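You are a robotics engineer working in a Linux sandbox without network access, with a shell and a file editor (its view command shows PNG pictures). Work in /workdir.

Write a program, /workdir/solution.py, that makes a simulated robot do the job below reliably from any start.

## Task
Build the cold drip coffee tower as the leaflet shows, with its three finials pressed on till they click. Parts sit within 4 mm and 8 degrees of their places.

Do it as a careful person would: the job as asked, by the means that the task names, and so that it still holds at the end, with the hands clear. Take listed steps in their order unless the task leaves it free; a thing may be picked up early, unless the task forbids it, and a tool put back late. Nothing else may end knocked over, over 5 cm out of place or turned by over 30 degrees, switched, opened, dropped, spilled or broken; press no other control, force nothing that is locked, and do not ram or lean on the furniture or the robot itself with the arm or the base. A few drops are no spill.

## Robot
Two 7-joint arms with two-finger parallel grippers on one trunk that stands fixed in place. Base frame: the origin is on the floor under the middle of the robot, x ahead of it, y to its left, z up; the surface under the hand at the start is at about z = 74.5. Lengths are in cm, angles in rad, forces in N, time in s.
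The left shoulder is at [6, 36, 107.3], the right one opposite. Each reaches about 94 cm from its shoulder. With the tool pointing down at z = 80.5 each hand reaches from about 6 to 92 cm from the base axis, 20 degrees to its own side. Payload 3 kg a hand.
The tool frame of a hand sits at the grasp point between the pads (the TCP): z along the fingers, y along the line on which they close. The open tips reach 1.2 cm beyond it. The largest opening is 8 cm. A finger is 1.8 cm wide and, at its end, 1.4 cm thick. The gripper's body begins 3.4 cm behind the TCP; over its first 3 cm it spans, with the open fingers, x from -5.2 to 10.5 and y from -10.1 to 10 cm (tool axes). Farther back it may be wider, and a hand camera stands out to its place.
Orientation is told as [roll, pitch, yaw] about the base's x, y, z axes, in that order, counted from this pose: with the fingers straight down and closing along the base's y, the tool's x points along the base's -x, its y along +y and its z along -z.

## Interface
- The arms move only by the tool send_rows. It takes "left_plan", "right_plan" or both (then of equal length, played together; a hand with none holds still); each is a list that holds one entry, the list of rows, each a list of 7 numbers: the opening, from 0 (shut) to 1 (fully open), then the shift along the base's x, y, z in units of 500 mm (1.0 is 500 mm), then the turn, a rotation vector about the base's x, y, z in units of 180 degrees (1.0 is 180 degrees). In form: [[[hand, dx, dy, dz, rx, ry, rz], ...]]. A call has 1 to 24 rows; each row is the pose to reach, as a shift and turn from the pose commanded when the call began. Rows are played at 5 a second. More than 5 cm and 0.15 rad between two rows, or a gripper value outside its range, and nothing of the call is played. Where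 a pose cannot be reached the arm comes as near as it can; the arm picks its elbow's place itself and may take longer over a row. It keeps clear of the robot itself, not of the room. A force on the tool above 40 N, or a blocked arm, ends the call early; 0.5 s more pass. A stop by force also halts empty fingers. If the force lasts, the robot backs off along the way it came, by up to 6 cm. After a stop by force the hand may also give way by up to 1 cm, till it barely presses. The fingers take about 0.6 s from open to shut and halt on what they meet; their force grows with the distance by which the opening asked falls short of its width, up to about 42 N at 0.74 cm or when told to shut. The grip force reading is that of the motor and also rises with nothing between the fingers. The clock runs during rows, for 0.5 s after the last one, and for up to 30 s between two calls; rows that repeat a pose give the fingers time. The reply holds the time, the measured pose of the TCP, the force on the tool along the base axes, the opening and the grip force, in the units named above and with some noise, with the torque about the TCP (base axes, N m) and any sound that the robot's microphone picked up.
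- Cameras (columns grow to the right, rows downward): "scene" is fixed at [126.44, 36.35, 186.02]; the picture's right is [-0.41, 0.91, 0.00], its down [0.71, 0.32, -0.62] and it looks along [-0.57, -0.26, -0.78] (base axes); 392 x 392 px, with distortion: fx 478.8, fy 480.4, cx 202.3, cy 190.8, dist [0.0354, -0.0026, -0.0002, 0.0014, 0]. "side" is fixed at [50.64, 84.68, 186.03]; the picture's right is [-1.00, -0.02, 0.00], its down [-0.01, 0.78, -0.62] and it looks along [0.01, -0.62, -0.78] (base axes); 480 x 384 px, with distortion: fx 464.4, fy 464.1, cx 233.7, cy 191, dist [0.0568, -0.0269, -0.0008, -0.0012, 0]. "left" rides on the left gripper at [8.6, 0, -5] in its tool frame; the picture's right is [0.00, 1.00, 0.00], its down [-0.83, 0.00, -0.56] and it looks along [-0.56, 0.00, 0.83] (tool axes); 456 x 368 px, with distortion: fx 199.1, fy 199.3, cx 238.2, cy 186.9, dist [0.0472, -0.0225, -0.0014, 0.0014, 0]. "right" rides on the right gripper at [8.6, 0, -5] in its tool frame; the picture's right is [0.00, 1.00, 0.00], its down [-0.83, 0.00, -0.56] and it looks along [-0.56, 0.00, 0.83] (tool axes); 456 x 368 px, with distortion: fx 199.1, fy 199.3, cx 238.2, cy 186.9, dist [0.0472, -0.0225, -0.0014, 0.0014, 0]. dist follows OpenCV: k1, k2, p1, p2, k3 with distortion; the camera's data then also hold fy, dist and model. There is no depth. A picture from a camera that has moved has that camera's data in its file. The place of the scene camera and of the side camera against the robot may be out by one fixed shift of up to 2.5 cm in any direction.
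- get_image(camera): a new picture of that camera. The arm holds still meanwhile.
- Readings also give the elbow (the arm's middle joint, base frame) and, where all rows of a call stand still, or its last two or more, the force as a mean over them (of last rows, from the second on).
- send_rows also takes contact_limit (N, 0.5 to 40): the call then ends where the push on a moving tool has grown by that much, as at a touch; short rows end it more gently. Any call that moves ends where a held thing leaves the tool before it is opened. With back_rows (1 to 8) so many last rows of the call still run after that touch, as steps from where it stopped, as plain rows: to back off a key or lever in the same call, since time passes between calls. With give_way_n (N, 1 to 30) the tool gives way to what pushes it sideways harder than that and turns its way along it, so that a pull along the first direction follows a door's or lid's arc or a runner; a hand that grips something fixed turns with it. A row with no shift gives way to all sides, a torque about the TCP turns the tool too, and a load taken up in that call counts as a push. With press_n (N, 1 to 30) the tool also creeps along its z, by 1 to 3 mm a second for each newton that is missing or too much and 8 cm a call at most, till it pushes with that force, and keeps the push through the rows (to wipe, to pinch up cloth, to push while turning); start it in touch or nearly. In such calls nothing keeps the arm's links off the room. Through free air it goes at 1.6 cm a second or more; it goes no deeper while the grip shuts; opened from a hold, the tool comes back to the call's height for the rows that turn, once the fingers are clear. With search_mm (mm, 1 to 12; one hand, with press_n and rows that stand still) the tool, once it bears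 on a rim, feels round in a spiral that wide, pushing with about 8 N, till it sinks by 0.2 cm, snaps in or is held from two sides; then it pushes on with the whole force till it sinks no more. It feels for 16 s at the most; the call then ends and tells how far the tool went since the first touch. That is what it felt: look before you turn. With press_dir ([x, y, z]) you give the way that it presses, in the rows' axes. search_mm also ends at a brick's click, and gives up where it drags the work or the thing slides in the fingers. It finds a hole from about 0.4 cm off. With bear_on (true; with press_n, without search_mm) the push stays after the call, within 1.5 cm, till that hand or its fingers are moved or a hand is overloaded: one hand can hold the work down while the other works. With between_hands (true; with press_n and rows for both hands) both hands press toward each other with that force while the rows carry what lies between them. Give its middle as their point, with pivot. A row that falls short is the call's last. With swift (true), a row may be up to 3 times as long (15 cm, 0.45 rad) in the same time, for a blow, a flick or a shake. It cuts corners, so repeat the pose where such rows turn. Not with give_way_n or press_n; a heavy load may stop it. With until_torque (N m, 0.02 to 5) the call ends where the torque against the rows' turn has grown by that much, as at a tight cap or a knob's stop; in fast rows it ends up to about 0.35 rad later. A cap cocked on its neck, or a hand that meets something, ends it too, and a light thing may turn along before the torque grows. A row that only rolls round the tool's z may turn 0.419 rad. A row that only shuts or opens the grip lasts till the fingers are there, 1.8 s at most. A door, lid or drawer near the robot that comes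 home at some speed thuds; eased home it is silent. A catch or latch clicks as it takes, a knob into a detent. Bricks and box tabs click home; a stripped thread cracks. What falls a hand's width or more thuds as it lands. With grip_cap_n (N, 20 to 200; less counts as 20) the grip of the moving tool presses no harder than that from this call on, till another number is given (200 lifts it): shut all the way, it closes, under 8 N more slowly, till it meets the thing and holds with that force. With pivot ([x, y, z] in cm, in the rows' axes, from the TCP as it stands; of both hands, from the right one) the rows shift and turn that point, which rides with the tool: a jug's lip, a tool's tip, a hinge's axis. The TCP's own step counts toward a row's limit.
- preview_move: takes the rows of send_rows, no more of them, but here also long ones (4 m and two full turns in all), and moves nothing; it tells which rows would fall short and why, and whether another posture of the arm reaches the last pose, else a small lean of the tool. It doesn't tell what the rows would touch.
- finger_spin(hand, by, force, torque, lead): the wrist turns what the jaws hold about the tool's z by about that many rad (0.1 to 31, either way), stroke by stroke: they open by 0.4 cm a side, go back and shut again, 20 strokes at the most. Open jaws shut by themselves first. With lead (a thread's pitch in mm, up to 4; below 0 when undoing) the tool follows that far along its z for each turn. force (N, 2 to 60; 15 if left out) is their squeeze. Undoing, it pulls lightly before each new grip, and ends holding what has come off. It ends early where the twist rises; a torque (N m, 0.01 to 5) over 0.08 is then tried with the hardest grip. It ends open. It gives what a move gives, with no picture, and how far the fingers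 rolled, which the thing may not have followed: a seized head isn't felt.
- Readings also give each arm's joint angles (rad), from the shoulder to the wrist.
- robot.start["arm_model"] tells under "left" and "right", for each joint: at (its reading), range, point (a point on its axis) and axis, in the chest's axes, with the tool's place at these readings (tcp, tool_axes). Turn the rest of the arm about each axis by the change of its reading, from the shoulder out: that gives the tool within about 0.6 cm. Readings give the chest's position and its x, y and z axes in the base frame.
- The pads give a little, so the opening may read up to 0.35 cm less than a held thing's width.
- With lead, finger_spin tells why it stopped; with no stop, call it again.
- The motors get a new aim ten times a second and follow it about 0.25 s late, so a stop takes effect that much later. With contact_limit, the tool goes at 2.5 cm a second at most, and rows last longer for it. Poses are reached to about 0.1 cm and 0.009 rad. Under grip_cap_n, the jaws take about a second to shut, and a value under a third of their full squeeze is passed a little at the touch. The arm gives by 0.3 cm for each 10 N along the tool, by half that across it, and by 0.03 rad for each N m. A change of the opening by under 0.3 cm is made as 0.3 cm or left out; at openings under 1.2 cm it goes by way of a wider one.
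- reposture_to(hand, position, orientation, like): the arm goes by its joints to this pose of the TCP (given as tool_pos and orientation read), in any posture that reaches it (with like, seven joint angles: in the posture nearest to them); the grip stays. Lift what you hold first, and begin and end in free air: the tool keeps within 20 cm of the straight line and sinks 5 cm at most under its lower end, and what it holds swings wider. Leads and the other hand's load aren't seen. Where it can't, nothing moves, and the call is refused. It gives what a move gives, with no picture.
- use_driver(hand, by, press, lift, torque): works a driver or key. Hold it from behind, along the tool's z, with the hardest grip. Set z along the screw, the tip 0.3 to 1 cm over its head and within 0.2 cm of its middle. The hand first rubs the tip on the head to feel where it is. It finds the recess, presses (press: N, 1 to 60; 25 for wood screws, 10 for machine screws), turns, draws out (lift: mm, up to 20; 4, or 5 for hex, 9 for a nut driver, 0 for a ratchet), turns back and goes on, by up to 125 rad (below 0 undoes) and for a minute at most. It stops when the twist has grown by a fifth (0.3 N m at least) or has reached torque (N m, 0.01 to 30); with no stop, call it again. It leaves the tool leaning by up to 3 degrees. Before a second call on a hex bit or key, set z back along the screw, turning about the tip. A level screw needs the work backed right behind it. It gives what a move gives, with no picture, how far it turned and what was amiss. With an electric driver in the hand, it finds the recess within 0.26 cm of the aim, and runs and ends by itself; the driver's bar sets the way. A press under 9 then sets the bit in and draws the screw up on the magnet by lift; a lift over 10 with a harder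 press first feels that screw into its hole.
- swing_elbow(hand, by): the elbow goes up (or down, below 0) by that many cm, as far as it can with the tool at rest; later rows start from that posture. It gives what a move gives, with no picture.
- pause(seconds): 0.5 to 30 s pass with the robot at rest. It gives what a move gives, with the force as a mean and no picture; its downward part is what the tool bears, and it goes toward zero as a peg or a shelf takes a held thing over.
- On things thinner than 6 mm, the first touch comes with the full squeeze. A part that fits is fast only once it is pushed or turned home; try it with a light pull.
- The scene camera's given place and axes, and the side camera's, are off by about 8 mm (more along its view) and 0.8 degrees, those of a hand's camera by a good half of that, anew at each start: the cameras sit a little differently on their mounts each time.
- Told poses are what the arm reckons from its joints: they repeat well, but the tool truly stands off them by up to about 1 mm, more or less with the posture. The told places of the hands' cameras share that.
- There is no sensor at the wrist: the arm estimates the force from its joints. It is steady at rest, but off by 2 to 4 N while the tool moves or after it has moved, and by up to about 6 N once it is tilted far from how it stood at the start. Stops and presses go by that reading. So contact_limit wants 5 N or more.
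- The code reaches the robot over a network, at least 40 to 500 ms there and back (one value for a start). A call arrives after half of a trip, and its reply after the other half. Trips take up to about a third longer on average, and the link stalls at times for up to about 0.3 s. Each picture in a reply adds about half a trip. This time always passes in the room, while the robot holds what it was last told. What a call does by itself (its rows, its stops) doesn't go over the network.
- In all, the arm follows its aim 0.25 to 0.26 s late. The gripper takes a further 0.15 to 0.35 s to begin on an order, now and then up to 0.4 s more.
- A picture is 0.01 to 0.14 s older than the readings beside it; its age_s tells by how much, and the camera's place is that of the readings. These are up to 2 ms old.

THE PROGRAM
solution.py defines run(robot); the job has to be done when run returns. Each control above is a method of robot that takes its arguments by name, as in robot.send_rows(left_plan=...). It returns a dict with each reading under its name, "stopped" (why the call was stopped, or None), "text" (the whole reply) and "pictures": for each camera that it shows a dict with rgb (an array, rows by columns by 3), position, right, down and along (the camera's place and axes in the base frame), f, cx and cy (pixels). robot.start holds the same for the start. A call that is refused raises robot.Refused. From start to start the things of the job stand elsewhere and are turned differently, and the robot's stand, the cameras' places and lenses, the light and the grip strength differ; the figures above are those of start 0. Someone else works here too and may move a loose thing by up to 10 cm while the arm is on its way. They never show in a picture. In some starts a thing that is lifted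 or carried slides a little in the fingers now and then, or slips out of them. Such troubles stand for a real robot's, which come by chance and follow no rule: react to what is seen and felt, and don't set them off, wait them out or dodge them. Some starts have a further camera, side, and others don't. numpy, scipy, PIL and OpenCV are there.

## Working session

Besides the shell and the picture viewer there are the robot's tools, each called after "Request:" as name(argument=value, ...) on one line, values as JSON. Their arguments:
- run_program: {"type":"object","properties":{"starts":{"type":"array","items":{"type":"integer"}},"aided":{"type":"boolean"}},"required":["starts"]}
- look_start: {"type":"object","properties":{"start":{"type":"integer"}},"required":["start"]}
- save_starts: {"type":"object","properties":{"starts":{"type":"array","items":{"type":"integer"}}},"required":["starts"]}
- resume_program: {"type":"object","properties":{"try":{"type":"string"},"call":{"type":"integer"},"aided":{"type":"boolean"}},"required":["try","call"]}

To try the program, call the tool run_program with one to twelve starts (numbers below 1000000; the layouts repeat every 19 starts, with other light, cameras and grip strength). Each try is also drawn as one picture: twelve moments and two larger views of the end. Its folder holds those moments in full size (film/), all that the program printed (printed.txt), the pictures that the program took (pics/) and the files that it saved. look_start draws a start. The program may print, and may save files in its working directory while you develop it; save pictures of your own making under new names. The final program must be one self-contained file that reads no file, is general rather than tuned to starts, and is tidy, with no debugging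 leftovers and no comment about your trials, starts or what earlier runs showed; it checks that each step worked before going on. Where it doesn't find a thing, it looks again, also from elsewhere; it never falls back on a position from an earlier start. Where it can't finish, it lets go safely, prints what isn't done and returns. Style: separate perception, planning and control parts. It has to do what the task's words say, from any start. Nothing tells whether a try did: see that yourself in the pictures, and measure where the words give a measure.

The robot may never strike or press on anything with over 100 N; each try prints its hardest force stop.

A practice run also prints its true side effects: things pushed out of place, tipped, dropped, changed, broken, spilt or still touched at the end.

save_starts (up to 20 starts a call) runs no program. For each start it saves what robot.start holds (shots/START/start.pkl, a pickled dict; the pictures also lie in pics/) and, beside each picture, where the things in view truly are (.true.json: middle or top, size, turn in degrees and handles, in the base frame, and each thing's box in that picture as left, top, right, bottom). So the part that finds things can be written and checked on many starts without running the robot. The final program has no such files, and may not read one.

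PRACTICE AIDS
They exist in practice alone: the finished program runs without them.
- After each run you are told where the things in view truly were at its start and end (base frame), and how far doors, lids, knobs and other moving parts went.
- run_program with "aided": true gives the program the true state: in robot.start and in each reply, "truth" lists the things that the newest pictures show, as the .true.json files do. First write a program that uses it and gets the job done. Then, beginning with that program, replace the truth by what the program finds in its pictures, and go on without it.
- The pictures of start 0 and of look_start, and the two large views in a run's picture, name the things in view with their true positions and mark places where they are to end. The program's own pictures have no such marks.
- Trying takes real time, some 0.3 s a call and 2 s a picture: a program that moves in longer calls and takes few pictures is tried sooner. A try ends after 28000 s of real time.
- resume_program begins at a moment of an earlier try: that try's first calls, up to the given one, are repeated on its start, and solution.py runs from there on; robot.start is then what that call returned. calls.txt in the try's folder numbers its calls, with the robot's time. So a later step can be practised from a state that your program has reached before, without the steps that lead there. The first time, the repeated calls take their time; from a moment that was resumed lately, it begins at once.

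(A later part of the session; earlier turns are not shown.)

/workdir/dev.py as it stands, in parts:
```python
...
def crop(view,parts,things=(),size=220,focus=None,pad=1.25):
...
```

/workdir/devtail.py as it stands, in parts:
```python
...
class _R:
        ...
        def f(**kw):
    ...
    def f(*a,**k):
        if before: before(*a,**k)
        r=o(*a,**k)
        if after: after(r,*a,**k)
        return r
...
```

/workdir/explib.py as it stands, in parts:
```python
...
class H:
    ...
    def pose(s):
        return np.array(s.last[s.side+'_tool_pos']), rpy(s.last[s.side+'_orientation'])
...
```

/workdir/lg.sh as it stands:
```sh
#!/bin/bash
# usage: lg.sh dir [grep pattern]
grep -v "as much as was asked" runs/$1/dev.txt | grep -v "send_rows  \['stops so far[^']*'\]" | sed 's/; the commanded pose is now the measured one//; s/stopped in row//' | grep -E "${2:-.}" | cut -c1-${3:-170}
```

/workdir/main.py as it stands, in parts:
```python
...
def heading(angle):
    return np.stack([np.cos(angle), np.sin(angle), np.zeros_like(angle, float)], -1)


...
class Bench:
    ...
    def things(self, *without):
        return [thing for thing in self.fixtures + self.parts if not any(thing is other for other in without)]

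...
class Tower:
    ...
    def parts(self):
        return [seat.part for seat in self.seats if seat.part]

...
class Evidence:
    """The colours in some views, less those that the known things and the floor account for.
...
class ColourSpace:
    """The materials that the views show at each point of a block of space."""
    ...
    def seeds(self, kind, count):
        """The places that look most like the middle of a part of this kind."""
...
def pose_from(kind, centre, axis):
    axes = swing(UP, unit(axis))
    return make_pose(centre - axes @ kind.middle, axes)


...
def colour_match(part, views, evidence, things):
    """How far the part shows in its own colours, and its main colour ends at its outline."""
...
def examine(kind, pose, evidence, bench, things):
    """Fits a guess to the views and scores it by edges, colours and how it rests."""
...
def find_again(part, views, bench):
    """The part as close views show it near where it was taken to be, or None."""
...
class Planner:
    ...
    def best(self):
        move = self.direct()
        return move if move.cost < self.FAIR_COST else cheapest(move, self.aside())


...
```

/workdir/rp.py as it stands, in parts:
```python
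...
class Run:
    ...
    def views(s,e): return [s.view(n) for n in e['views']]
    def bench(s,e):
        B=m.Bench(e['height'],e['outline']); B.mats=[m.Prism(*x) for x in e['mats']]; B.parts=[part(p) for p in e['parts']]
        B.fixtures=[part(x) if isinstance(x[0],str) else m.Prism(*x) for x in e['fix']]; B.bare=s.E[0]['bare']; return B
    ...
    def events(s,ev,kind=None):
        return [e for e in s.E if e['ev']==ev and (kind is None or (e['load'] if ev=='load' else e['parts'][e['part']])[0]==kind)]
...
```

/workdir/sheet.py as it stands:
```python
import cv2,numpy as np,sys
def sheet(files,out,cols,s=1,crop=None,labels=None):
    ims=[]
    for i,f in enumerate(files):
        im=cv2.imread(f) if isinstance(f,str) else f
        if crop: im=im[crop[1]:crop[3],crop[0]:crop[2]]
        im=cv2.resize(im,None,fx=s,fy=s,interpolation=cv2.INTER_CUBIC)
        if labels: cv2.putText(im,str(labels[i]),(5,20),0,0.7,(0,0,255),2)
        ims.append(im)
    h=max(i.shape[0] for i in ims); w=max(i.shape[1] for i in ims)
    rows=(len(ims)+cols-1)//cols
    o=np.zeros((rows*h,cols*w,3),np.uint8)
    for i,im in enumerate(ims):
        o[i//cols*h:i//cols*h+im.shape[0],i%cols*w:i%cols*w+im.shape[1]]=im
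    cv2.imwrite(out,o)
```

```bash
cd /workdir && cat src/g_track.py src/d_fit.py src/e_col.py
```

```text
# ---- Following known parts -------------------------------------------------------------

LEAST_SHARE = 0.36  # of a contour that lies on edges where the part is truly there


def levelled(part, views, things):
    """A part that stands or lies nearly flat does so exactly; fits what is then left free."""
    kind, axis = part.kind, part.axis
    flat = max((UP, unit(axis * [1, 1, 0])), key=lambda other: other @ axis)
    if angle_between(flat, axis) > max(0.05, 0.3 / kind.reach):
        return part
    axes = swing(axis, flat) @ part.pose[:3, :3]
    pose = make_pose(part.centre - axes @ kind.middle, axes)
    stiffness = spring(0.2, [1e-4, 1e-4, 0.05])
    return Part(kind, fit_parts([Part(kind, pose)], views, things, stiffness)[0] @ pose, part.score)


def find_again(part, views, bench):
    """The part as close views show it near where it was taken to be, or None."""
    kind, things, keen = part.kind, bench.things(part), not part.kind.keyed and bench.perch(part.centre) > 0
    evidence = Evidence(views, bench, things, keen)
    if kind is FINIAL:
        candidates = [finial_near(part.centre, evidence, bench, things)]
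    else:
        candidates = [examine(kind, pose, evidence, bench, things) for pose in variants(kind, part.pose)]
    if max(other.score for other in candidates) < SURE_SCORE:
        reach = kind.reach + 11
        low, high = part.centre[:2] - reach, part.centre[:2] + reach
        candidates += find_parts({kind: 1}, views, bench, things, low, high, keen=keen)
    best = max(candidates, key=score_of)
    return levelled(best, views, things) if best.score > LEAST_SCORE else None


def is_gone(part, views, bench):
    """Whether the views show bare table or mat where the part should be, and not its edges."""
    kind, bare = part.kind, []
    chosen = np.flatnonzero(kind.colours < SHADE)[::max(1, len(kind.skin) // 120)]
    points, normals = to_world(part.pose, kind.skin[chosen]), kind.normals[chosen] @ part.pose[:3, :3].T
    for view in views:
        pixels = view.project(points)
        shows = view.shows(pixels) & ((unit(view.eye - points) * normals).sum(1) > 0.5)
        shows &= np.linalg.norm(view.eye - points, axis=1) < 45
        shows[shows] = ~hidden(points[shows], view.eye, bench.things() + load_of(view))
        bare.append(sample(colour_image(view, bench.height), pixels[shows])[:, [TABLE, MAT]].sum(1) / 255)
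    bare = np.concatenate(bare)
    if len(bare) < len(chosen) / 3 or bare.mean() < 0.6:
        return False
    return fit_parts([part], views, bench.things(part), spring(0.1, 0.01))[1] < LEAST_SHARE


def squared_up(load):
    """Closing jaws bring a part's axis into the plane midway between them."""
    if load.kind is DECK:
        origin = load.pose[:3, 3] * [0.5, 1, 1]
        return Part(DECK, make_pose(origin, swing(load.axis, unit(load.axis * [1, 0, 1])) @ load.pose[:3, :3]))
    held_at = -load.pose[:3, 3] @ load.axis
    axes = swing(load.axis, unit(load.axis * [1, 0, 1])) @ load.pose[:3, :3]
    return Part(load.kind, make_pose((load.pose[:3, 3] + held_at * load.axis) * [1, 0, 1] - held_at * axes[:, 2], axes))


def is_pinched(load, gap):
    """Whether a part in the tool's frame is as wide between the pads as they are apart."""
    pads = lattice([-0.7, 0, 0.7], [-gap / 2, gap / 2], np.linspace(-0.6, 1.1, 6)).reshape(-1, 3)
    return abs(load.distance(pads).min()) < 0.3


def load_share(load, views, things):
    """How much of a held part's contour lies on edges. Its rings count extra, as only they show a slide."""
    likeness, on_ring = [np.zeros(1)], [np.ones(1, bool)]
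    for view in views:
        points, tangents = visible_contour([load], view.tool, view, things)
        if len(points):
            _, offsets, strengths = find_edges(view, to_world(view.tool, points), tangents @ view.tool[:3, :3].T, 2)
            likeness.append((strengths * np.exp(-0.5 * (offsets / FINE[-1]) ** 2)).max(1))
            on_ring.append(np.abs(tangents @ load.axis) < 0.1)
    likeness, on_ring = np.concatenate(likeness), np.concatenate(on_ring)
    return float(likeness.mean() + likeness[on_ring].mean()) / 2


def fit_load(load, views, things):
    """How a part sits in the hand: as before, unless the newest views plainly show that it has slid or swung."""
    gap = views[-1].gap
    views = [view for view in views[-3:] if abs(view.gap - gap) < 0.3]

    def fitted(slide, shifts, turns, blurs=COARSE_TO_FINE):
        start = Part(load.kind, shifted(load.pose, slide))
        stiffness = spring(shifts, turns, -start.centre)
        part = Part(load.kind, fit_parts([start], views, things, stiffness, blurs, [v.tool for v in views])[0] @ start.pose)
        return replace(part, score=load_share(part, views, things))

    if load.kind is DECK:
        views = views[-1:]
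        return fitted(0, [0.15, 0.15, 0.1], [0.01, 0.02, 0.03])
    kept = replace(load, score=fitted(0, [0.03, 0.03, 0.05], 0.003, FINE).score * is_pinched(load, gap))
    if kept.score > 0.65:
        return kept
    down = -views[-1].tool[2, :3]
    slides = [length * way for way in [UP] + [down] * int(down[2] < 0.9) for length in np.arange(-0.4, 3.3, 0.4)]
    swings = [0.003, 0.003 if load.kind is FINIAL else 0.08, 0.003]
    moved = [fitted(slide, [0.03, 0.02, 0.3], swings) for slide in slides
             if is_pinched(Part(load.kind, shifted(load.pose, slide)), gap)]
    moved = [part for part in moved if is_pinched(part, gap) and np.linalg.norm(part.centre - load.centre) > 0.25]
    best = max([kept] + moved, key=score_of)
    return best if best.score > kept.score + 0.22 / len(views) else kept


def fit_tower(tower, guides, views, bench):
    """Corrects the tower as a whole, then the parts that will guide the next one. Tells whether it is there."""
    parts = tower.parts()
    stiffness = spring([0.5, 0.5, 0.05], [1e-4, 1e-4, 0.03])
    motion, share = fit_parts(parts, views, bench.things(*parts), stiffness)
    if share < LEAST_SHARE:
        return False
    for part in parts:
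        part.pose = motion @ part.pose
    for guide in [seat.part for seat in guides if seat.part and seat is not tower.foot]:
        stiffness = spring([0.04, 0.04, 0.01], 1e-4)
        guide.pose = fit_parts([guide], views, bench.things(guide), stiffness, FINE)[0] @ guide.pose
    return True


def find_tower(tower, views, bench):
    """Looks for a tower that has been moved as a whole. Tells whether it was found."""
    parts, foot = tower.parts(), tower.foot.part.pose
    things = bench.things(*parts)
    evidence = Evidence(views, bench, things)
    disc = np.concatenate([part.skin(200) for part in parts if part.kind.keyed]) - foot[:3, 3]
    beside = 10.5 * heading(np.arange(40) * np.pi / 20)

    def score(places):
        on, off = (evidence.at(np.pad(places, ((0, 0), (0, 1)))[:, None] + foot[:3, 3] + points)
                   for points in (disc, beside))
        return on[..., [BOARD, DARK]].sum(-1).mean(1) - on[..., TABLE].mean(1) + 0.5 * off[..., TABLE].mean(1)

    place, _ = evolve(score, lattice(*[np.arange(-14.0, 15, 2)] * 2).reshape(-1, 2), 1.0, keep=6, children=8)
    fits = []
    for spin in spun(np.arange(-1.0, 1.1, 0.125)):
        guess = shifted(foot, np.r_[place, 0]) @ spin @ inverse(foot)
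        moved = [Part(part.kind, guess @ part.pose) for part in parts]
        motion, share = fit_parts(moved, views, things, spring([0.6, 0.6, 0.05], [1e-4, 1e-4, 0.08]))
        fits.append((share, motion @ guess))
    share, motion = max(fits, key=lambda fit: fit[0])
    for part in parts if share > LEAST_SHARE else []:
        part.pose = motion @ part.pose
    return share > LEAST_SHARE


def guide_points(tower, seat):
    """Points on what the next part has to meet, to aim the camera at."""
    ring = heading(np.arange(12) * np.pi / 6)
    bottom = tower.goal(seat)[:3, 3]
    if seat.kind is DECK:
        return np.concatenate([guide.part.pose[:3, 3] + guide.kind.height * UP + 0.3 * ring[::3] for guide in seat.supports])
    radius = min(seat.kind.radius, 3.0)
    return np.r_[bottom + seat.entry * UP + 0.5 * radius * ring[::2], bottom + seat.entry * UP + radius * ring]


# ---- Fitting a part to the edges in pictures -----------------------------------------

COARSE_TO_FINE, FINE = (3.0, 2.0, 1.2, 0.8, 0.6), (1.2, 0.8, 0.6)  # how far off an edge may be, in pixels
SIGHT_STEPS = np.r_[0.15, 0.3, 0.5, 0.75, np.arange(1.0, 8, 0.5), np.arange(8.0, 30, 0.8)].astype(np.float32)


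def hidden(points, eye, things):
    """Which of the points lie behind one of the things, seen from the eye."""
    lengths = np.linalg.norm(eye - points, axis=1)
    towards = (eye - points) / lengths[:, None]
    covered = np.zeros(len(points), bool)
    for thing in things:
        along = np.clip(((thing.centre - points) * towards).sum(1), 0, lengths)
        near = ~covered & (np.linalg.norm(points + along[:, None] * towards - thing.centre, axis=1) < thing.reach)
        if near.any():
            steps = SIGHT_STEPS[(SIGHT_STEPS > along[near].min() - thing.reach) & (SIGHT_STEPS < along[near].max() + thing.reach)]
            steps = np.minimum(steps, lengths[near, None] - 2)
            probes = (points[near, None] + steps[..., None] * towards[near, None]).astype(np.float32)
            covered[near] = (thing.distance(probes) < -0.06).any(1)
    return covered


def load_of(view):
    return [Part(view.load.kind, view.tool @ view.load.pose)] if view.load else []


def circle(radius, centre, spacing):
    count = int(np.clip(2 * np.pi * radius / spacing, 10, 64))
    out = heading(np.arange(count) * 2 * np.pi / count)
    return centre + radius * out, np.cross(UP, out), out


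def contour(kind, eye, spacing):
    """Where the part has edges when seen from the eye, in its own frame: points and tangents."""
    points, tangents = [], []
    for solid in kind.solids:
        rel = eye - solid.offset
        off_axis, bearing = max(np.hypot(*rel[:2]), 1e-6), np.arctan2(rel[1], rel[0])
        for k, (radius, height) in enumerate(solid.corners):
            normal, before = solid.normals[k], solid.normals[k - 1]
            bend = before[0] * normal[1] - before[1] * normal[0]
            if radius > 0 and (bend > 0.1 or solid.colours[k] != solid.colours[k - 1]):
                at, along, out = circle(radius, solid.offset + height * UP, spacing)
                facing = [((n[0] * out + n[1] * UP) * (eye - at)).sum(1) > 0 for n in (normal, before)]
                crisp = bend > 0.65 or solid.colours[k] != solid.colours[k - 1]
                shows = facing[0] | facing[1] if crisp else facing[0] ^ facing[1]
                points.append(at[shows]), tangents.append(along[shows])
            length = np.linalg.norm(solid.sides[k])
            if solid.real[k] and normal[0] > 0.3 and length > 0.3:
                count = max(1, round(length / spacing))
                radii, heights = (solid.corners[k] + np.outer(np.arange(count) + 0.5, solid.sides[k]) / count).T
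                cosine = (radii - normal[1] * (rel[2] - heights) / normal[0]) / off_axis
                exists = np.abs(cosine) < 0.95
                for sign in (-1, 1):
                    out = heading(bearing + sign * np.arccos(cosine[exists]))
                    points.append(solid.offset + radii[exists, None] * out + heights[exists, None] * UP)
                    tangents.append((solid.sides[k, 0] * out + solid.sides[k, 1] * UP) / length)
    for radius, height, x, y in kind.rings:
        at, along, _ = circle(radius, np.array([x, y, height]), spacing / 2)
        points.append(at), tangents.append(along)
    return np.concatenate(points), np.concatenate(tangents)


def visible_contour(parts, carrier, view, things):
    """The stretches of the parts' contours that this view shows: points and tangents in the carrier's frame."""
    points, tangents, placed = [], [], [Part(part.kind, carrier @ part.pose) for part in parts]
    for part, there in zip(parts, placed):
        spacing = max(0.2, 4.5 * np.linalg.norm(view.eye - there.centre) / view.focal[0])
        at, along = contour(part.kind, to_local(there.pose, view.eye), spacing)
        points.append(to_world(part.pose, at))
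        tangents.append(along @ part.pose[:3, :3].T)
    points, tangents = np.concatenate(points), np.concatenate(tangents)
    world = to_world(carrier, points)
    shows = view.shows(view.project(world))
    shows[shows] = ~hidden(world[shows], view.eye, placed + things)
    return points[shows], tangents[shows]


def edge_image(view):
    """The picture in channels in which a step's size tells how plain an edge is."""
    if view.edges is None:
        red, green, blue = np.moveaxis(np.sqrt(view.rgb.astype(np.float32) + 8), -1, 0)
        view.edges = np.dstack([(red + green + blue) / 3, 1.5 * (red - green), green - blue])
    return view.edges


def find_edges(view, points, tangents, span):
    """Searches across the contour. Gives its normals in the picture and the three best edges for each point."""
    pixels = view.project(points)
    along = unit(view.project(points + 0.01 * tangents) - pixels)
    across = along[:, ::-1] * [1, -1]
    offsets = np.arange(-span - 1.25, span + 1.3, 0.5)
    strips = pixels[:, None, None] + offsets[:, None, None] * across[:, None, None] + np.array([[-1.0], [0], [1]]) * along[:, None, None]
    values = sample(edge_image(view), strips, cv2.INTER_CUBIC).mean(2)
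    step = np.linalg.norm(values[:, 3:] - values[:, :-3], axis=-1)
    before, middle, after = step[:, :-2], step[:, 1:-1], step[:, 2:]
    peaks = np.where((middle > before) & (middle >= after), middle, 0)
    where = offsets[1:-4] + 0.75 + 0.25 * (before - after) / np.minimum(before - 2 * middle + after, -1e-6)
    best = np.argsort(-peaks, axis=1)[:, :3]
    strength = np.take_along_axis(peaks, best, 1) ** 2
    return across, np.take_along_axis(where, best, 1) * (strength > 0), strength / (strength + 0.6 ** 2)


def pixel_slopes(view, points, across):
    """How far a point's image moves along the normal for each cm that it moves along x, y, z."""
    moved = view.project(points[:, None] + 0.01 * np.eye(3)) - view.project(points)[:, None]
    return (moved * across[:, None]).sum(-1) / 0.01


def fit_parts(parts, views, things, stiffness, blurs=COARSE_TO_FINE, carriers=None):
    """Moves parts as one rigid body till their contours lie on the edges in the views.

    The stiffness ties them to where they are: 6 x 6, for a shift of the first one's middle and
    a turn about that. With carriers, one pose for each view, their poses are relative to these.
    Gives the motion and the share of the contours that lies on edges.
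    """
    screens = [things + ([] if carriers else load_of(view)) for view in views]
    carriers, pivot, motion = carriers or [np.eye(4)] * len(views), parts[0].centre, np.eye(4)
    for stage, blur in enumerate(blurs):
        if stage in (0, 2):
            contours = [visible_contour(parts, c @ motion, view, s) for view, c, s in zip(views, carriers, screens)]
        centre, found = to_world(motion, pivot[None])[0], []
        for view, carrier, (points, tangents) in zip(views, carriers, contours):
            if len(points):
                placed = carrier @ motion
                world = to_world(placed, points)
                across, offsets, strengths = find_edges(view, world, tangents @ placed[:3, :3].T, np.ceil(2.5 * blur))
                slopes = pixel_slopes(view, world, across) @ carrier[:3, :3]
                found.append((np.c_[slopes, np.cross(to_world(motion, points) - centre, slopes)], offsets, strengths))
        if not found:
            return np.eye(4), 0.0
        rows, offsets, strengths = map(np.concatenate, zip(*found))
        drift, change = np.r_[centre - pivot, rotvec(motion[:3, :3])], np.zeros(6)
        for _ in range(4):
            likeness = strengths * np.exp(-0.5 * ((offsets - (rows @ change)[:, None]) / blur) ** 2)
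            weights = likeness / (likeness.sum(1, keepdims=True) + 0.15) / max(blur, 0.8) ** 2
            change = np.linalg.solve((rows.T * weights.sum(1)) @ rows + stiffness,
                                     rows.T @ (weights * offsets).sum(1) - stiffness @ drift)
        axes = turn(change[3:]) @ motion[:3, :3]
        motion = make_pose(centre + change[:3] - axes @ pivot, axes)
    return motion, float(likeness.max(1).mean())


def spring(shifts, turns, lever=(0, 0, 0)):
    """A stiffness from how far a pose may be off along and about the three axes, at a lever from the middle."""
    carry = np.eye(6)
    carry[:3, 3:] = np.cross(lever, np.eye(3))
    return carry.T @ np.diag(1 / np.r_[np.broadcast_to(shifts, 3), np.broadcast_to(turns, 3)] ** 2) @ carry


# ---- Colours -------------------------------------------------------------------------

# Each material is a few bell curves over brightness, red against green and green against
# blue (all logarithmic): material, weight, three means, three spreads, three correlations.
TONES = np.array([
    (TABLE, 0.10, 4.46, 0.368, 0.355, 0.212, 0.071, 0.075, -0.69, -0.61, 0.91),
    (TABLE, 0.31, 4.67, 0.363, 0.392, 0.134, 0.042, 0.064, -0.57, -0.27, 0.75),
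    (TABLE, 0.68, 4.80, 0.329, 0.344, 0.099, 0.040, 0.049, -0.49, -0.28, 0.80),
    (TABLE, 2.91, 5.00, 0.291, 0.353, 0.096, 0.044, 0.057, -0.83, -0.53, 0.80),
    (MAT, 0.14, 4.87, 0.216, 0.342, 0.190, 0.055, 0.056, -0.75, -0.73, 0.76),
    (MAT, 1.86, 5.16, 0.149, 0.307, 0.093, 0.025, 0.031, -0.85, -0.81, 0.80),
    (BOARD, 0.16, 4.33, 0.501, 0.428, 0.163, 0.044, 0.060, -0.43, -0.16, 0.74),
    (BOARD, 0.35, 4.51, 0.438, 0.353, 0.131, 0.059, 0.065, -0.52, -0.41, 0.91),
    (BOARD, 0.49, 4.81, 0.308, 0.232, 0.159, 0.070, 0.053, -0.87, -0.76, 0.93),
    (DARK, 0.70, 3.32, 0.712, 0.661, 0.186, 0.072, 0.132, -0.70, 0.48, -0.30),
    (DARK, 0.30, 3.98, 0.507, 0.615, 0.360, 0.115, 0.264, -0.90, -0.60, 0.65),
    (LIGHT, 0.49, 4.28, 0.478, 0.722, 0.207, 0.039, 0.084, -0.80, -0.84, 0.80),
    (LIGHT, 0.21, 4.74, 0.365, 0.551, 0.235, 0.084, 0.110, -0.95, -0.91, 0.94),
    (BRASS, 0.15, 3.88, 0.573, 1.366, 0.182, 0.080, 0.146, -0.81, 0.01, -0.08),
    (BRASS, 0.15, 4.26, 0.436, 0.863, 0.320, 0.095, 0.261, -0.87, -0.58, 0.47),
    (BRASS, 0.27, 4.65, 0.316, 0.813, 0.268, 0.085, 0.224, -0.92, -0.67, 0.74),
    (BRASS, 0.13, 5.24, 0.111, 0.459, 0.171, 0.067, 0.236, -0.88, -0.81, 0.76),
    (GLASS, 0.08, 4.84, 0.154, 0.399, 0.259, 0.062, 0.126, -0.72, 0.60, -0.37),
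    (GLASS, 0.50, 4.89, 0.089, 0.239, 0.100, 0.032, 0.038, -0.23, 0.15, 0.66),
    (GLASS, 0.43, 5.04, 0.061, 0.181, 0.155, 0.025, 0.059, -0.70, -0.88, 0.78),
    (WHITE, 0.17, 5.24, 0.095, 0.184, 0.180, 0.041, 0.072, -0.88, -0.84, 0.91),
    (WHITE, 0.83, 5.46, 0.040, 0.101, 0.057, 0.024, 0.030, -0.24, -0.13, 0.33),
])
TONE_COVARIANCES = np.array([np.outer(t[5:8], t[5:8]) * [[1, t[8], t[9]], [t[8], 1, t[10]], [t[9], t[10], 1]] for t in TONES])
CAST_SPREAD = np.diag([0.12, 0.03, 0.04]) ** 2  # how exposure and white balance vary between pictures


def tone_shares(tones, slack):
    """How far each bell curve, widened by the slack, accounts for each pixel's tone."""
    covariances = TONE_COVARIANCES + slack
    precisions = np.linalg.inv(covariances)
    means = TONES[:, 2:5] - TONES[:, 2:5].mean(0)
    tones = (tones - TONES[:, 2:5].mean(0)).astype(np.float32)
    pulls = np.einsum("kij,kj->ki", precisions, means)
    levels = np.log(TONES[:, 1]) - 0.5 * np.linalg.slogdet(covariances)[1] - 0.5 * (pulls * means).sum(1)
    terms = np.c_[(tones[:, :, None] * tones[:, None]).reshape(-1, 9), tones]
    exponents = terms @ np.c_[-0.5 * precisions.reshape(-1, 9), pulls].T.astype(np.float32) + levels.astype(np.float32)
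    densities = np.exp(np.maximum(exponents, -30))
    return densities / (densities.sum(1, keepdims=True) + 0.3), precisions


def colour_image(view, table_z):
    """For each pixel, the likelihood (0 to 255) of each material."""
    if view.colours is None:
        red, green, blue = np.moveaxis(np.log(cv2.GaussianBlur(view.rgb.astype(np.float32), (0, 0), 0.6) + 10), -1, 0)
        tones = np.dstack([(red + green + blue) / 3, red - green, green - blue])
        pixels = lattice(np.arange(4, view.size[0], 6), np.arange(4, view.size[1], 6)).reshape(-1, 2)
        rays = view.rays(pixels)
        hits = view.eye + rays * (table_z - view.eye[2]) / np.minimum(rays[:, 2:], -0.01)
        chosen = view.shows(pixels) & (hits[:, 0] > 22) & (hits[:, 0] < 105) & (np.abs(hits[:, 1]) < 65)
        few, cast = tones[pixels[chosen, 1], pixels[chosen, 0]], np.zeros(3)
        trusted = np.isin(TONES[:, 0], (TABLE, MAT, BOARD))
        for slack in (1, 0.5, 0.25, 0.1, 0.05, 0, 0, 0):
            shares, precisions = tone_shares(few - cast, slack * CAST_SPREAD)
            shares = shares * np.where(trusted, 0.02, 0.002)
            cast = np.linalg.solve(np.einsum("k,kij->ij", shares.sum(0), precisions) + np.linalg.inv(CAST_SPREAD),
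                                   np.einsum("kij,kj->i", precisions, shares.T @ few - shares.sum(0)[:, None] * TONES[:, 2:5]))
        shares, _ = tone_shares(tones.reshape(-1, 3) - cast, 0.02 * CAST_SPREAD)
        materials = shares @ (255 * (TONES[:, :1] == np.arange(SHADE))).astype(np.float32)
        view.colours = materials.astype(np.uint8).reshape(*tones.shape[:2], SHADE)
    return view.colours


class Evidence:
    """The colours in some views, less those that the known things and the floor account for.
    Keen evidence keeps all but their own colours, to show what lies on them."""

    def __init__(self, views, bench, known=(), keen=False):
        self.views, self.images = views, {}
        for view in views:
            colours = colour_image(view, bench.height)
            old = np.zeros(colours.shape, bool)
            for thing in [*known, *load_of(view)]:
                for points, materials in thing.patches(keen):
                    old[..., materials] |= self.silhouette(view, points)[..., None]
            if known:
                table = np.linspace(bench.outline, np.roll(bench.outline, -1, 0), 12).reshape(-1, 2)
                floor = ~self.silhouette(view, np.c_[table, np.full(len(table), bench.height)], -2)
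                old[..., [BOARD, DARK, LIGHT, GLASS, WHITE]] |= floor[..., None]
            self.images[view] = np.dstack([colours * ~old, 255 - (colours * old).sum(2, dtype=np.uint8)])

    @staticmethod
    def silhouette(view, points, grow=2):
        """The pixels within the convex hull of some points."""
        local = to_local(view.pose, points)
        local[:, 2] = np.maximum(local[:, 2], 0.05)
        hull = cv2.convexHull((local[:, :2] / local[:, 2:]).astype(np.float32))[:, 0]
        _, hull = cv2.intersectConvexConvex(hull, np.float32([[-1.4, -1.2], [1.4, -1.2], [1.4, 1.2], [-1.4, 1.2]])) if len(hull) > 2 else (0, None)
        mask = np.zeros(view.rgb.shape[:2], np.uint8)
        if hull is not None:
            rim = np.concatenate([np.linspace(a, b, 6) for a, b in zip(hull[:, 0], np.roll(hull[:, 0], -1, 0))])
            pixels = view.project(to_world(view.pose, np.c_[rim, np.ones(len(rim))])).round().astype(np.int32)
            cv2.fillPoly(mask, [pixels], 1)
            cv2.polylines(mask, [pixels], True, int(grow > 0), 2 * abs(grow))
        return mask > 0

    def at(self, points):
        """The likelihood (0 to 1) of each material at points in space, as a mean over the views.
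        A view counts less where it shows a known thing, which may hide the point."""
        points = points.astype(np.float32)
        total = np.zeros(points.shape[:-1] + (SHADE + 1,), np.float32)
        for view, image in self.images.items():
            pixels = view.project(points)
            shows = view.shows(pixels)
            nearness = np.minimum(30 / np.linalg.norm(points[shows] - view.eye.astype(np.float32), axis=-1), 1.3) ** 2
            values = sample(image, pixels[shows]).astype(np.float32)
            values[:, SHADE] += 0.35 * (255 - values[:, SHADE])
            total[shows] += values * nearness[:, None]
        return total[..., :SHADE] / (total[..., SHADE:] + 60)
```

```bash
cd /workdir && for s in 3 9 15; do echo "== $s"; ./lg.sh 014_start$s "DROP|MISHAP|search_|PICK|GONE|FINDT|thud|END" 150 | tail -n 32; done
```

```text
== 3
313s c218 p63 search_near short post ['[68.01 27.2  81.87] err[0.01 0.2  0.07] t0.1/0 s0.70', '[54.77  3.46 83.05] err[0.07 0.16 0.05] t0.0/0 s0.77', 
335s c230 p66 PICK short post right c2.3 seat lean 0 slant 0
384s c266 p76 PICK short post left c1.9 seat lean 0 slant 0
433s c301 p86 PICK deck right c3.2 seat lean 0 slant 0
484s c340 p97 PICK grounds glass left c3.4 seat lean 2 slant 45
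542s c381 p108 PICK filter stone left c3.0 seat lean 0 slant 0
598s c419 p118 PICK long post right c1.9 seat lean 0 slant 0
639s c451 p128 PICK long post right c1.9 seat lean 0 slant 0
687s c483 p138 PICK long post right c2.0 seat lean 0 slant 0
743s c520 p148 PICK deck left c3.0 seat lean 0 slant 0
794s c557 p159 PICK finial right c7.5 seat lean 15 slant 75
859s c602 p171 PICK finial right c3.7 seat lean 0 slant 0
869s c609 p172     send_rows  8 (right hand): the held thing left the tool; the commanded pose is now the ['heard: thud'] [55.12, -13.38, 106.2] [1.7,
869s c609 p172 MISHAP the finial slipped out of the right hand
883s c623 p176 search_near finial ['[ 47.99 -23.22  76.55] err[-0.11 -0.02  0.05] t0.0/0 s0.71', '[ 57.18  -7.19 102.21] err[ 0.08 -0.09  0.11] t0.1/0
900s c634 p179 MISHAP no grip was found for the finial
946s c656 p185 MISHAP no grip was found for the finial
965s c667 p188 MISHAP no grip was found for the finial
1004s c684 p192 MISHAP no grip was found for the finial
1029s c697 p195 MISHAP no grip was found for the finial
1054s c711 p199 PICK finial right c4.6 seat lean 0 slant 0
1061s c716 p200 MISHAP the finial slipped out of the right hand
1079s c732 p204 search_near finial ['[ 57.18  -7.19 102.21] err[ 0.08 -0.09  0.11] t0.1/0 s0.77', '[52.24 -4.69 78.2 ] err[ 3.34 17.61  1.7 ] t111.1/0
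1101s c748 p208 PICK finial right c5.3 seat lean 0 slant 0
1140s c781 p218 MISHAP no grip was found for the finial
1153s c790 p221 MISHAP no grip was found for the finial
1173s c802 p224 MISHAP no grip was found for the finial
1191s c813 p227 MISHAP no grip was found for the finial
1248s c850 p233 MISHAP no grip was found for the finial
1262s c859 p236 MISHAP no grip was found for the finial
1284s c871 p239 MISHAP no grip was found for the finial
1290s c873 p239 END cpu 215
== 9
162s c84 p25 PICK carafe left c2.8 seat lean 0 slant 0
221s c120 p35 PICK short post left c2.0 seat lean 0 slant 0
272s c152 p45 PICK short post left c2.0 seat lean 0 slant 0
319s c181 p54 PICK short post left c2.8 seat lean 15 slant 15
381s c216 p64 PICK deck right c5.2 seat lean 0 slant 0
445s c254 p75 PICK grounds glass left c11.2 rest lean 0 slant 90
493s c281 p82 PICK grounds glass left c5.5 seat lean 15 slant 75
570s c318 p92 MISHAP the right arm finds no way to the filter stone
582s c327 p95 MISHAP the right arm finds no way to the filter stone
614s c342 p99 PICK filter stone right c6.9 seat lean 21 slant 0
625s c348 p100     send_rows  ['heard: thud'] [31.76, 14.33, 104.85] [-0.6, -0.9, 3.0] 2.44
625s c348 p100 DROP filter stone [ 31.75  14.28 104.88]
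628s c349 p100 MISHAP the filter stone slipped out of the right hand
652s c365 p104 search_near filter stone []
    self.search_table()
  File "solution.py", line 2144, in search_table
    self.search_tower(views)
  File "solution.py", line 2152, in search_tower
766s c432 p125 END cpu 88
== 15
185s c108 p31 PICK finial right c15.3 rest lean 15 slant 75
219s c132 p37 GONE lid [ 54.48 -10.5   76.87] err[-3.02  5.   -0.13] t1.3/0 s0.74
219s c132 p37 MISHAP the lid has been moved
231s c146 p41 search_near lid ['[ 57.49 -15.45  76.9 ] err[-0.01  0.05 -0.1 ] t0.9/0 s0.76']
259s c170 p48 PICK carafe left c2.2 seat lean 0 slant 0
269s c176 p49 DROP carafe [54.08 14.31 87.44]
272s c177 p49 MISHAP the carafe slipped out of the left hand
287s c194 p53 search_near carafe ['[54.43 16.74 80.58] err[-0.07  0.14  0.08] t0.3/0 s0.50']
302s c207 p57 PICK carafe left c2.6 seat lean 0 slant 0
350s c241 p67 PICK short post left c2.0 seat lean 0 slant 0
388s c273 p77 PICK short post left c1.9 seat lean 0 slant 0
429s c305 p87 PICK short post left c1.9 seat lean 0 slant 0
475s c340 p97 PICK deck right c3.7 seat lean 0 slant 0
484s c346 p98     send_rows  ['heard: thud'] [48.95, -3.16, 98.12] [1.4, -1.9, -0.4] 6.96
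484s c346 p98 DROP deck [48.96 -3.2  98.11]
487s c347 p98 MISHAP the deck slipped out of the right hand
501s c361 p102 search_near deck ['[49.23 43.64 77.16] err[-0.17  0.14  0.06] t0.4/0 s0.73 dyaw0.2', '[43.93 -7.23 76.31] err[ 0.23 -0.13 -0.89] t14.5/
513s c371 p105 PICK deck right c4.9 seat lean 18 slant 0
634s c433 p120 PICK grounds glass left c3.0 seat lean 48 slant 0
678s c469 p131 PICK filter stone left c3.9 seat lean 15 slant 15
686s c475 p132 DROP filter stone [43.28 25.75 97.24]
688s c476 p132     send_rows  ['heard: thud'] [43.39, 25.62, 97.13] [-0.6, 0.1, -0.2] 0.0
688s c476 p132 MISHAP the filter stone slipped out of the left hand
700s c490 p136 search_near filter stone []
    self.search_table()
  File "solution.py", line 2144, in search_table
    self.search_tower(views)
  File "solution.py", line 2152, in search_tower
792s c561 p157 END cpu 116
```

```bash
cd /workdir && cat t28.py t43.py; cat dev.py | head -30
```

```text
from rp import *
import sys
R=Run(sys.argv[1]); c=np.array(eval(sys.argv[2])); r=float(sys.argv[3]); ims=[]
for n in eval(sys.argv[4]):
    v=R.view(n); k=m.Kind('x',m.FINIAL.solids); k.reach=r; p=m.Part(k,m.make_pose(c-k.middle))
    im=crop(v,[],size=300,focus=p,pad=1.); cv2.putText(im,str(n),(3,15),0,.5,(0,255,0)); ims.append(im)
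print(cv2.imwrite('v/a.png',np.vstack([np.hstack(ims[i:i+5]+[ims[0]*0]*(5-len(ims[i:i+5]))) for i in range(0,len(ims),5)])))
# random landing poses: how often does the planner find a way?
from t17 import *
import collections
def rest_axes(kind,rng):
    h=m.heading(rng.uniform(0,6.28))
    # stable axes: local minima of the centre of mass height
    opts={m.CARAFE:[(90,.6),(0,.3),(180,.1)],m.SHORT_POST:[(90,1)],m.LONG_POST:[(90,1)],m.DECK:[(0,.8),(0,.2)],m.GROUNDS_GLASS:[(90,.9),(180,.1)],
          m.STONE:[(104,.7),(0,.3)],m.FINIAL:[(90,.8),(0,.2)],m.FLASK:[(90,.9),(180,.1)],m.LID:[(0,.4),(145,.6)]}[kind]
    t=np.radians(rng.choice([a for a,b in opts],p=[b for a,b in opts]))
    return np.sin(t)*h+np.cos(t)*m.UP
def cases(n,K,kinds):
    B=bench(n);C=chains(n);T=m.Tower([p for p in B.parts if p.kind is m.BASE][0])
    B.stands=[s for p in B.parts for s in m.stands_under(p,B)]
    for p in B.parts:
        if p.kind in(m.SHORT_POST,m.LONG_POST,m.LID) or (p.kind is m.FINIAL and p.axis[2]>.9): p.pose=m.pose_from(p.kind,p.centre,m.UP)
    for si,step in enumerate(T.steps):
        for j,_ in enumerate(step):
            free=[s for s in step if not s.part]
            p=max([p for p in B.parts if p.kind is step[0].kind and p not in T.parts()],key=lambda p:p.centre[1])
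            c0=p.centre.copy(); rng=np.random.default_rng(n*100+si*4+j)
            for k in range(K if j==0 and (not kinds or p.kind in kinds) else 0):
                while 1:
                    c=c0+(T.foot.part.centre-c0)*rng.uniform(0,1)+np.r_[rng.normal(size=2)*9,0]; ax=rest_axes(p.kind,rng)
                    if B.inset(c)<2: continue
                    c[2]=B.floor(c)+p.kind.rest_height(ax); q=m.Part(p.kind,m.pose_from(p.kind,c,ax)@m.spun(rng.uniform(0,6)))
                    if min(t.distance(q.skin(200)).min() for t in B.obstacles(p))>-.12: break
                p.pose=q.pose; yield (n,si,k),B,C,T,p,free
            s=free[0]; p.pose=T.goal(s); s.part=p
if __name__=='__main__':
    K=int(sys.argv[1]); kinds=[getattr(m,k) for k in sys.argv[2].split(',') if k!='-']; res=collections.defaultdict(list)
    for n in map(int,sys.argv[3:]):
        for key,B,C,T,p,free in cases(n,K,kinds):
            t=time.time();P=m.Planner(p,free,T,B,C,[0,0],[]);mv=P.direct()
            if not np.isfinite(mv.cost): mv=P.aside()
            tl=round(np.degrees(np.arccos(np.clip(p.axis[2],-1,1))))
            ok='D' if mv.seat else 'R' if mv.cost<30 else 'r' if np.isfinite(mv.cost) else 'N'
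            if ok=='N':
                class X: pass
                b=m.Builder.__new__(m.Builder); b.bench=B;b.tower=T;b.tried=[];b.active=None;b.arms=[X(),X()]
                for a,c in zip(b.arms,C): a.chain=c
                if b.blocker_of(p): ok='B'
            res[p.kind.name,tl].append(ok)
            if ok in 'NBr': print(key,ok,p.kind.name,tl,p.centre,'tower %.0f leaflet %.0f near %.0f'%(T.distance(p.centre),min([f.distance(p.skin()).min() for f in B.fixtures if isinstance(f,m.Prism)]+[99]),min(o.distance(p.skin()).min() for o in B.things(p) if isinstance(o,m.Part) and o not in T.parts())),'takes',np.isfinite(P.takes[1]).sum(),flush=True)
    for k,v in sorted(res.items()): print('SUM',k,dict(collections.Counter(v)))
import main as m,pickle,numpy as np,os,cv2
from lay import truth
np.set_printoptions(precision=2,suppress=True,linewidth=170)
STARTS=(1,2,3,5,6,8,9,10,14,15,16,18)
def survey(n,tags=('survey',)):
    L=pickle.load(open(f'/workdir/runs/009_start{n}/log.pkl','rb')); out={}
    f=f'/workdir/cache/m{n}.pkl'; os.makedirs('/workdir/cache',exist_ok=True)
    if not os.path.exists(f):
        pickle.dump({s:m.calibrate([m.View(l['pic']) for l in L if l['side']==s and l['tag']=='survey'],74.5) for s in('left','right')},open(f,'wb'))
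    M=pickle.load(open(f,'rb'))
    return {s:[m.View(l['pic'],M[s][0]) for l in L if l['side']==s and l['tag'] in tags] for s in M}
KINDS={'drip tower base':m.BASE,'drip carafe':m.CARAFE,'short tower post':m.SHORT_POST,'long tower post':m.LONG_POST,'tower deck':m.DECK,'grounds glass':m.GROUNDS_GLASS,'filter stone':m.STONE,'water flask':m.FLASK,'flask lid':m.LID,'finial':m.FINIAL}
def tpart(t):
    k=KINDS[t['name']];y=np.radians(t['yaw']);tl=np.radians(t['tilt'])
    R=m.turn(m.UP*y)@m.turn(m.EX*tl)@m.turn(m.UP*np.pi/2)
    return m.Part(k,m.make_pose(np.array(t['centre'])-R@k.middle,R))
def tparts(T): return [tpart(t) for t in (T['things'] if isinstance(T,dict) else T) if t['name'] in KINDS]
def crop(view,parts,things=(),size=220,focus=None,pad=1.25):
    p=focus or parts[0]; c=view.project(p.centre[None])[0]; r=max(14,p.reach*pad*view.focal[0]/((p.centre-view.eye)@view.pose[:3,2]))
    s=size/(2*r); A=np.array([[s,0,size/2-s*c[0]],[0,s,size/2-s*c[1]]])
    im=cv2.warpAffine(np.ascontiguousarray(view.rgb[...,::-1]),A,(size,size),flags=cv2.INTER_CUBIC)
    for q in parts:
        pts,_=m.visible_contour([q],np.eye(4),view,[t for t in things if t is not q])
        for u in view.project(pts) if len(pts) else []:
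            u=A@[*u,1]; cv2.circle(im,(int(u[0]*16),int(u[1]*16)),10,(255,0,255) if q is p else (255,255,0),-1,cv2.LINE_AA,4)
    return im
def facing(V,p,n):
    o=[v for v in V if v.shows(v.project(p.centre[None]))[0]]
    return sorted(o,key=lambda v:np.linalg.norm(v.eye-p.centre))[:n]
from sheet import sheet
```

```bash
cd /workdir && ./lg.sh 014_start3 "search_near finial|inspect finial" 330 | tail -n 14 | cut -c1-330 | awk 'NR<=4 || NR==9 || NR==12'; OMP_NUM_THREADS=1 python - <<'E'
from rp import *
R=Run('014_start3')
print([(t['name'],t['centre']) for t in R.V[177]['truth'] if t['name'] in('drip tower base','finial','flask lid')])
e=R.events('inspect','FINIAL')[-1]; B=R.bench(e); print([ (p.centre,p.axis) for p in B.parts if p.kind is m.FINIAL],[f.pose[:3,3] for f in B.fixtures])
for d,n in (('014_start9',103),('014_start15',135),('014_start15',150)):
    R=Run(d); print(d,[(t['name'],t['centre'],t['tilt']) for v in R.V[n-3:n+8] for t in v['truth'] if t['name'] in('filter stone',)][-1:], R.E[0]['outline'].min(0),R.E[0]['outline'].max(0))
E
python t28.py 014_start3 "[52,-6,78]" 9 "[176,177,178,216,217]"; cp v/a.png v/b.png; python t28.py 014_start9 "[37.8,17,77]" 9 "[99,100,101,102,103]"; python -c "
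import cv2,numpy as np
cv2.imwrite('v/a.png',np.vstack([cv2.imread('v/b.png'),cv2.imread('v/a.png')]))"
```

```text
1004s c684 p192 inspect finial 4 [52.21 -4.42 77.97] err[ 4.11 18.78  1.47] t103.0/0 s0.53 moved 0.2
1029s c697 p195 inspect finial 3 [52.24 -4.69 78.2 ] err[ 4.14 18.51  1.7 ] t111.1/0 s0.46 moved 0.4
1050s c708 p198 inspect finial 3 [ 48.03 -23.38  76.49] err[-0.07 -0.18 -0.01] t0.0/0 s0.65 moved 0.2
1054s c711 p199 inspect finial 4 [ 48.03 -23.37  76.49] err[-0.07 -0.17 -0.01] t0.0/0 s0.65 moved 0.0
1153s c790 p221 inspect finial 3 [52.38 -4.85 77.67] err[ -4.72   2.25 -24.43] t147.8/0 s0.57 moved 0.1
1248s c850 p233 inspect finial 3 [52.38 -4.79 77.64] err[ -4.72   2.31 -24.46] t149.7/0 s0.64 moved 0.3
[('drip tower base', [58.9, -1.2, 76.3]), ('flask lid', [59.7, -20.4, 77.0]), ('finial', [57.1, -7.1, 102.1]), ('finial', [48.1, -23.2, 76.5])]
[(array([ 57.1 ,  -7.19, 102.11]), array([ 0., -0.,  1.])), (array([52.34, -4.84, 77.66]), array([ 0.46, -0.27, -0.84])), (array([ 65.01,   0.18, 102.12]), array([ 0., -0.,  1.]))] [array([83.12,  6.38, 74.44]), array([ 67.06, -37.84,  75.97]), array([66.56, 38.22, 74.84])]
014_start9 [('filter stone', [37.8, 17.0, 77.0], 104)] [ 23. -59.] [102.  60.]
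014_start15 [('filter stone', [2.6, 30.5, 3.6], 0)] [ 32. -50.] [111.  70.]
014_start15 [('filter stone', [2.6, 30.5, 3.6], 0)] [ 32. -50.] [111.  70.]
True
True
```

View /workdir/v/a.png

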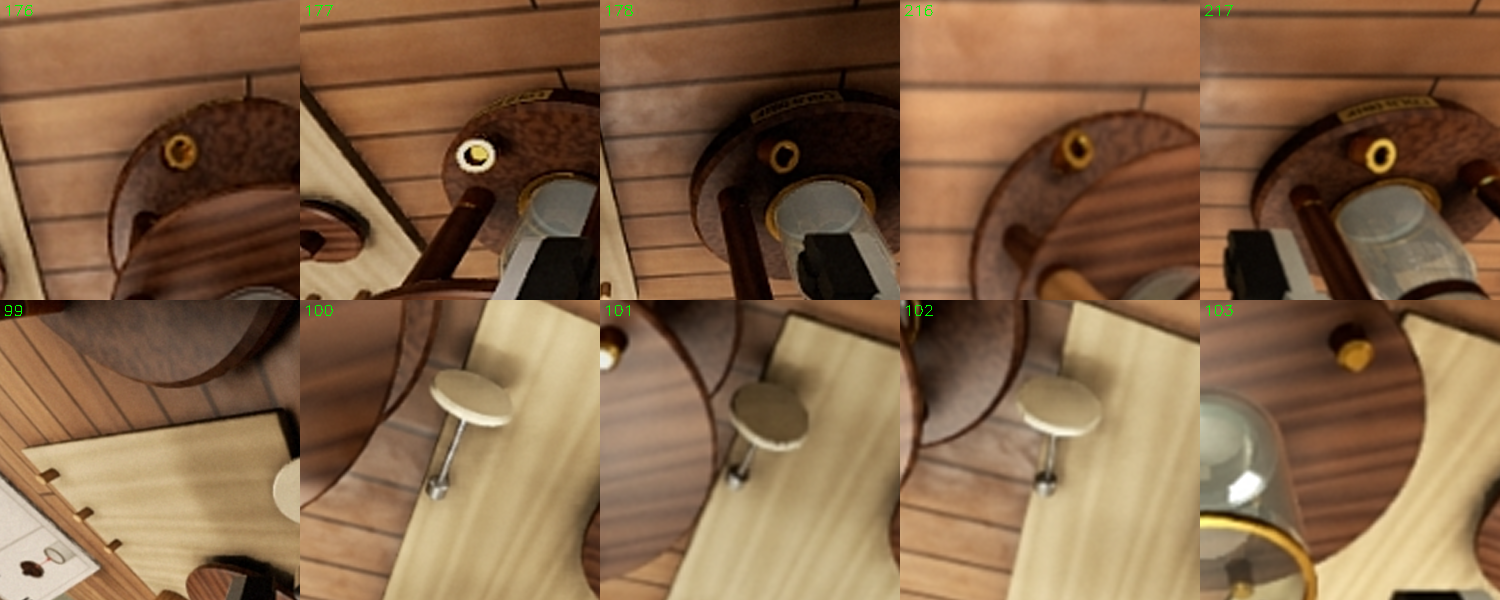

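```bash
cd /workdir && cat > t46.py <<'E'
from rp import *
import time
R=Run('014_start9'); e=[e for e in R.events('find') if 100 in e['views']][0]; B=R.bench(e); V=R.views(e); th=B.things()
t=[t for t in V[0].truth if t['name']=='filter stone'][0]; print(t['centre'],t['yaw'],t['tilt'],e['wanted'])
ev=m.Evidence(V,B,th); best=[]
for h in np.arange(0,360,10):
    ax=np.sin(np.radians(104))*m.heading(np.radians(h))+np.cos(np.radians(104))*m.UP
    best.append((m.examine(m.STONE,m.pose_from(m.STONE,np.array(t['centre']),ax),ev,B,th),h))
best.sort(key=lambda x:-x[0].score); print([(round(p.score,2),h) for p,h in best[:6]]); p=best[0][0]; print(p.centre,p.axis,m.colour_match(p,V,ev,th))
sp=m.ColourSpace(ev,B,[*e['lo'],B.height+.4],[*e['hi'],B.height+15],.6); print(sp.seeds(m.STONE,5))
ims=[crop(v,[p],th,size=300) for v in V[:1]]
R=Run('014_start18'); 
for e in R.events('inspect','LONG_POST')[-7:-5]:
    B=R.bench(e); V=R.views(e); q=B.parts[e['part']]; f=m.find_again(q,V,B); print(e['views'],q.centre,q.axis,f and (f.centre,f.axis,f.score))
    ims+=[crop(v,[f or q],B.things(q),size=300) for v in V[:2]]
cv2.imwrite('v/a.png',np.hstack(ims))
E
OMP_NUM_THREADS=1 python t46.py
```

```text
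[37.8, 17.0, 77.0] -12.0 104 {'STONE': 1}
[(0.5, np.int64(10)), (0.5, np.int64(0)), (0.49, np.int64(350)), (0.48, np.int64(340)), (0.46, np.int64(330)), (0.35, np.int64(20))]
[37.68 17.08 77.03] [ 0.96 -0.03 -0.26] 0.37788650387304534
[]
[225, 226] [35.95  1.13 78.08] [-0.78  0.55  0.31] (array([36.35,  1.92, 76.19]), array([ 0.72, -0.69,  0.  ]), 0.3633790553898207)
[249, 250] [37.2   1.51 79.88] [-0.52  0.56  0.65] (array([36.99,  0.52, 77.61]), array([ 0.64, -0.68,  0.36]), 0.41816489345939184)
```

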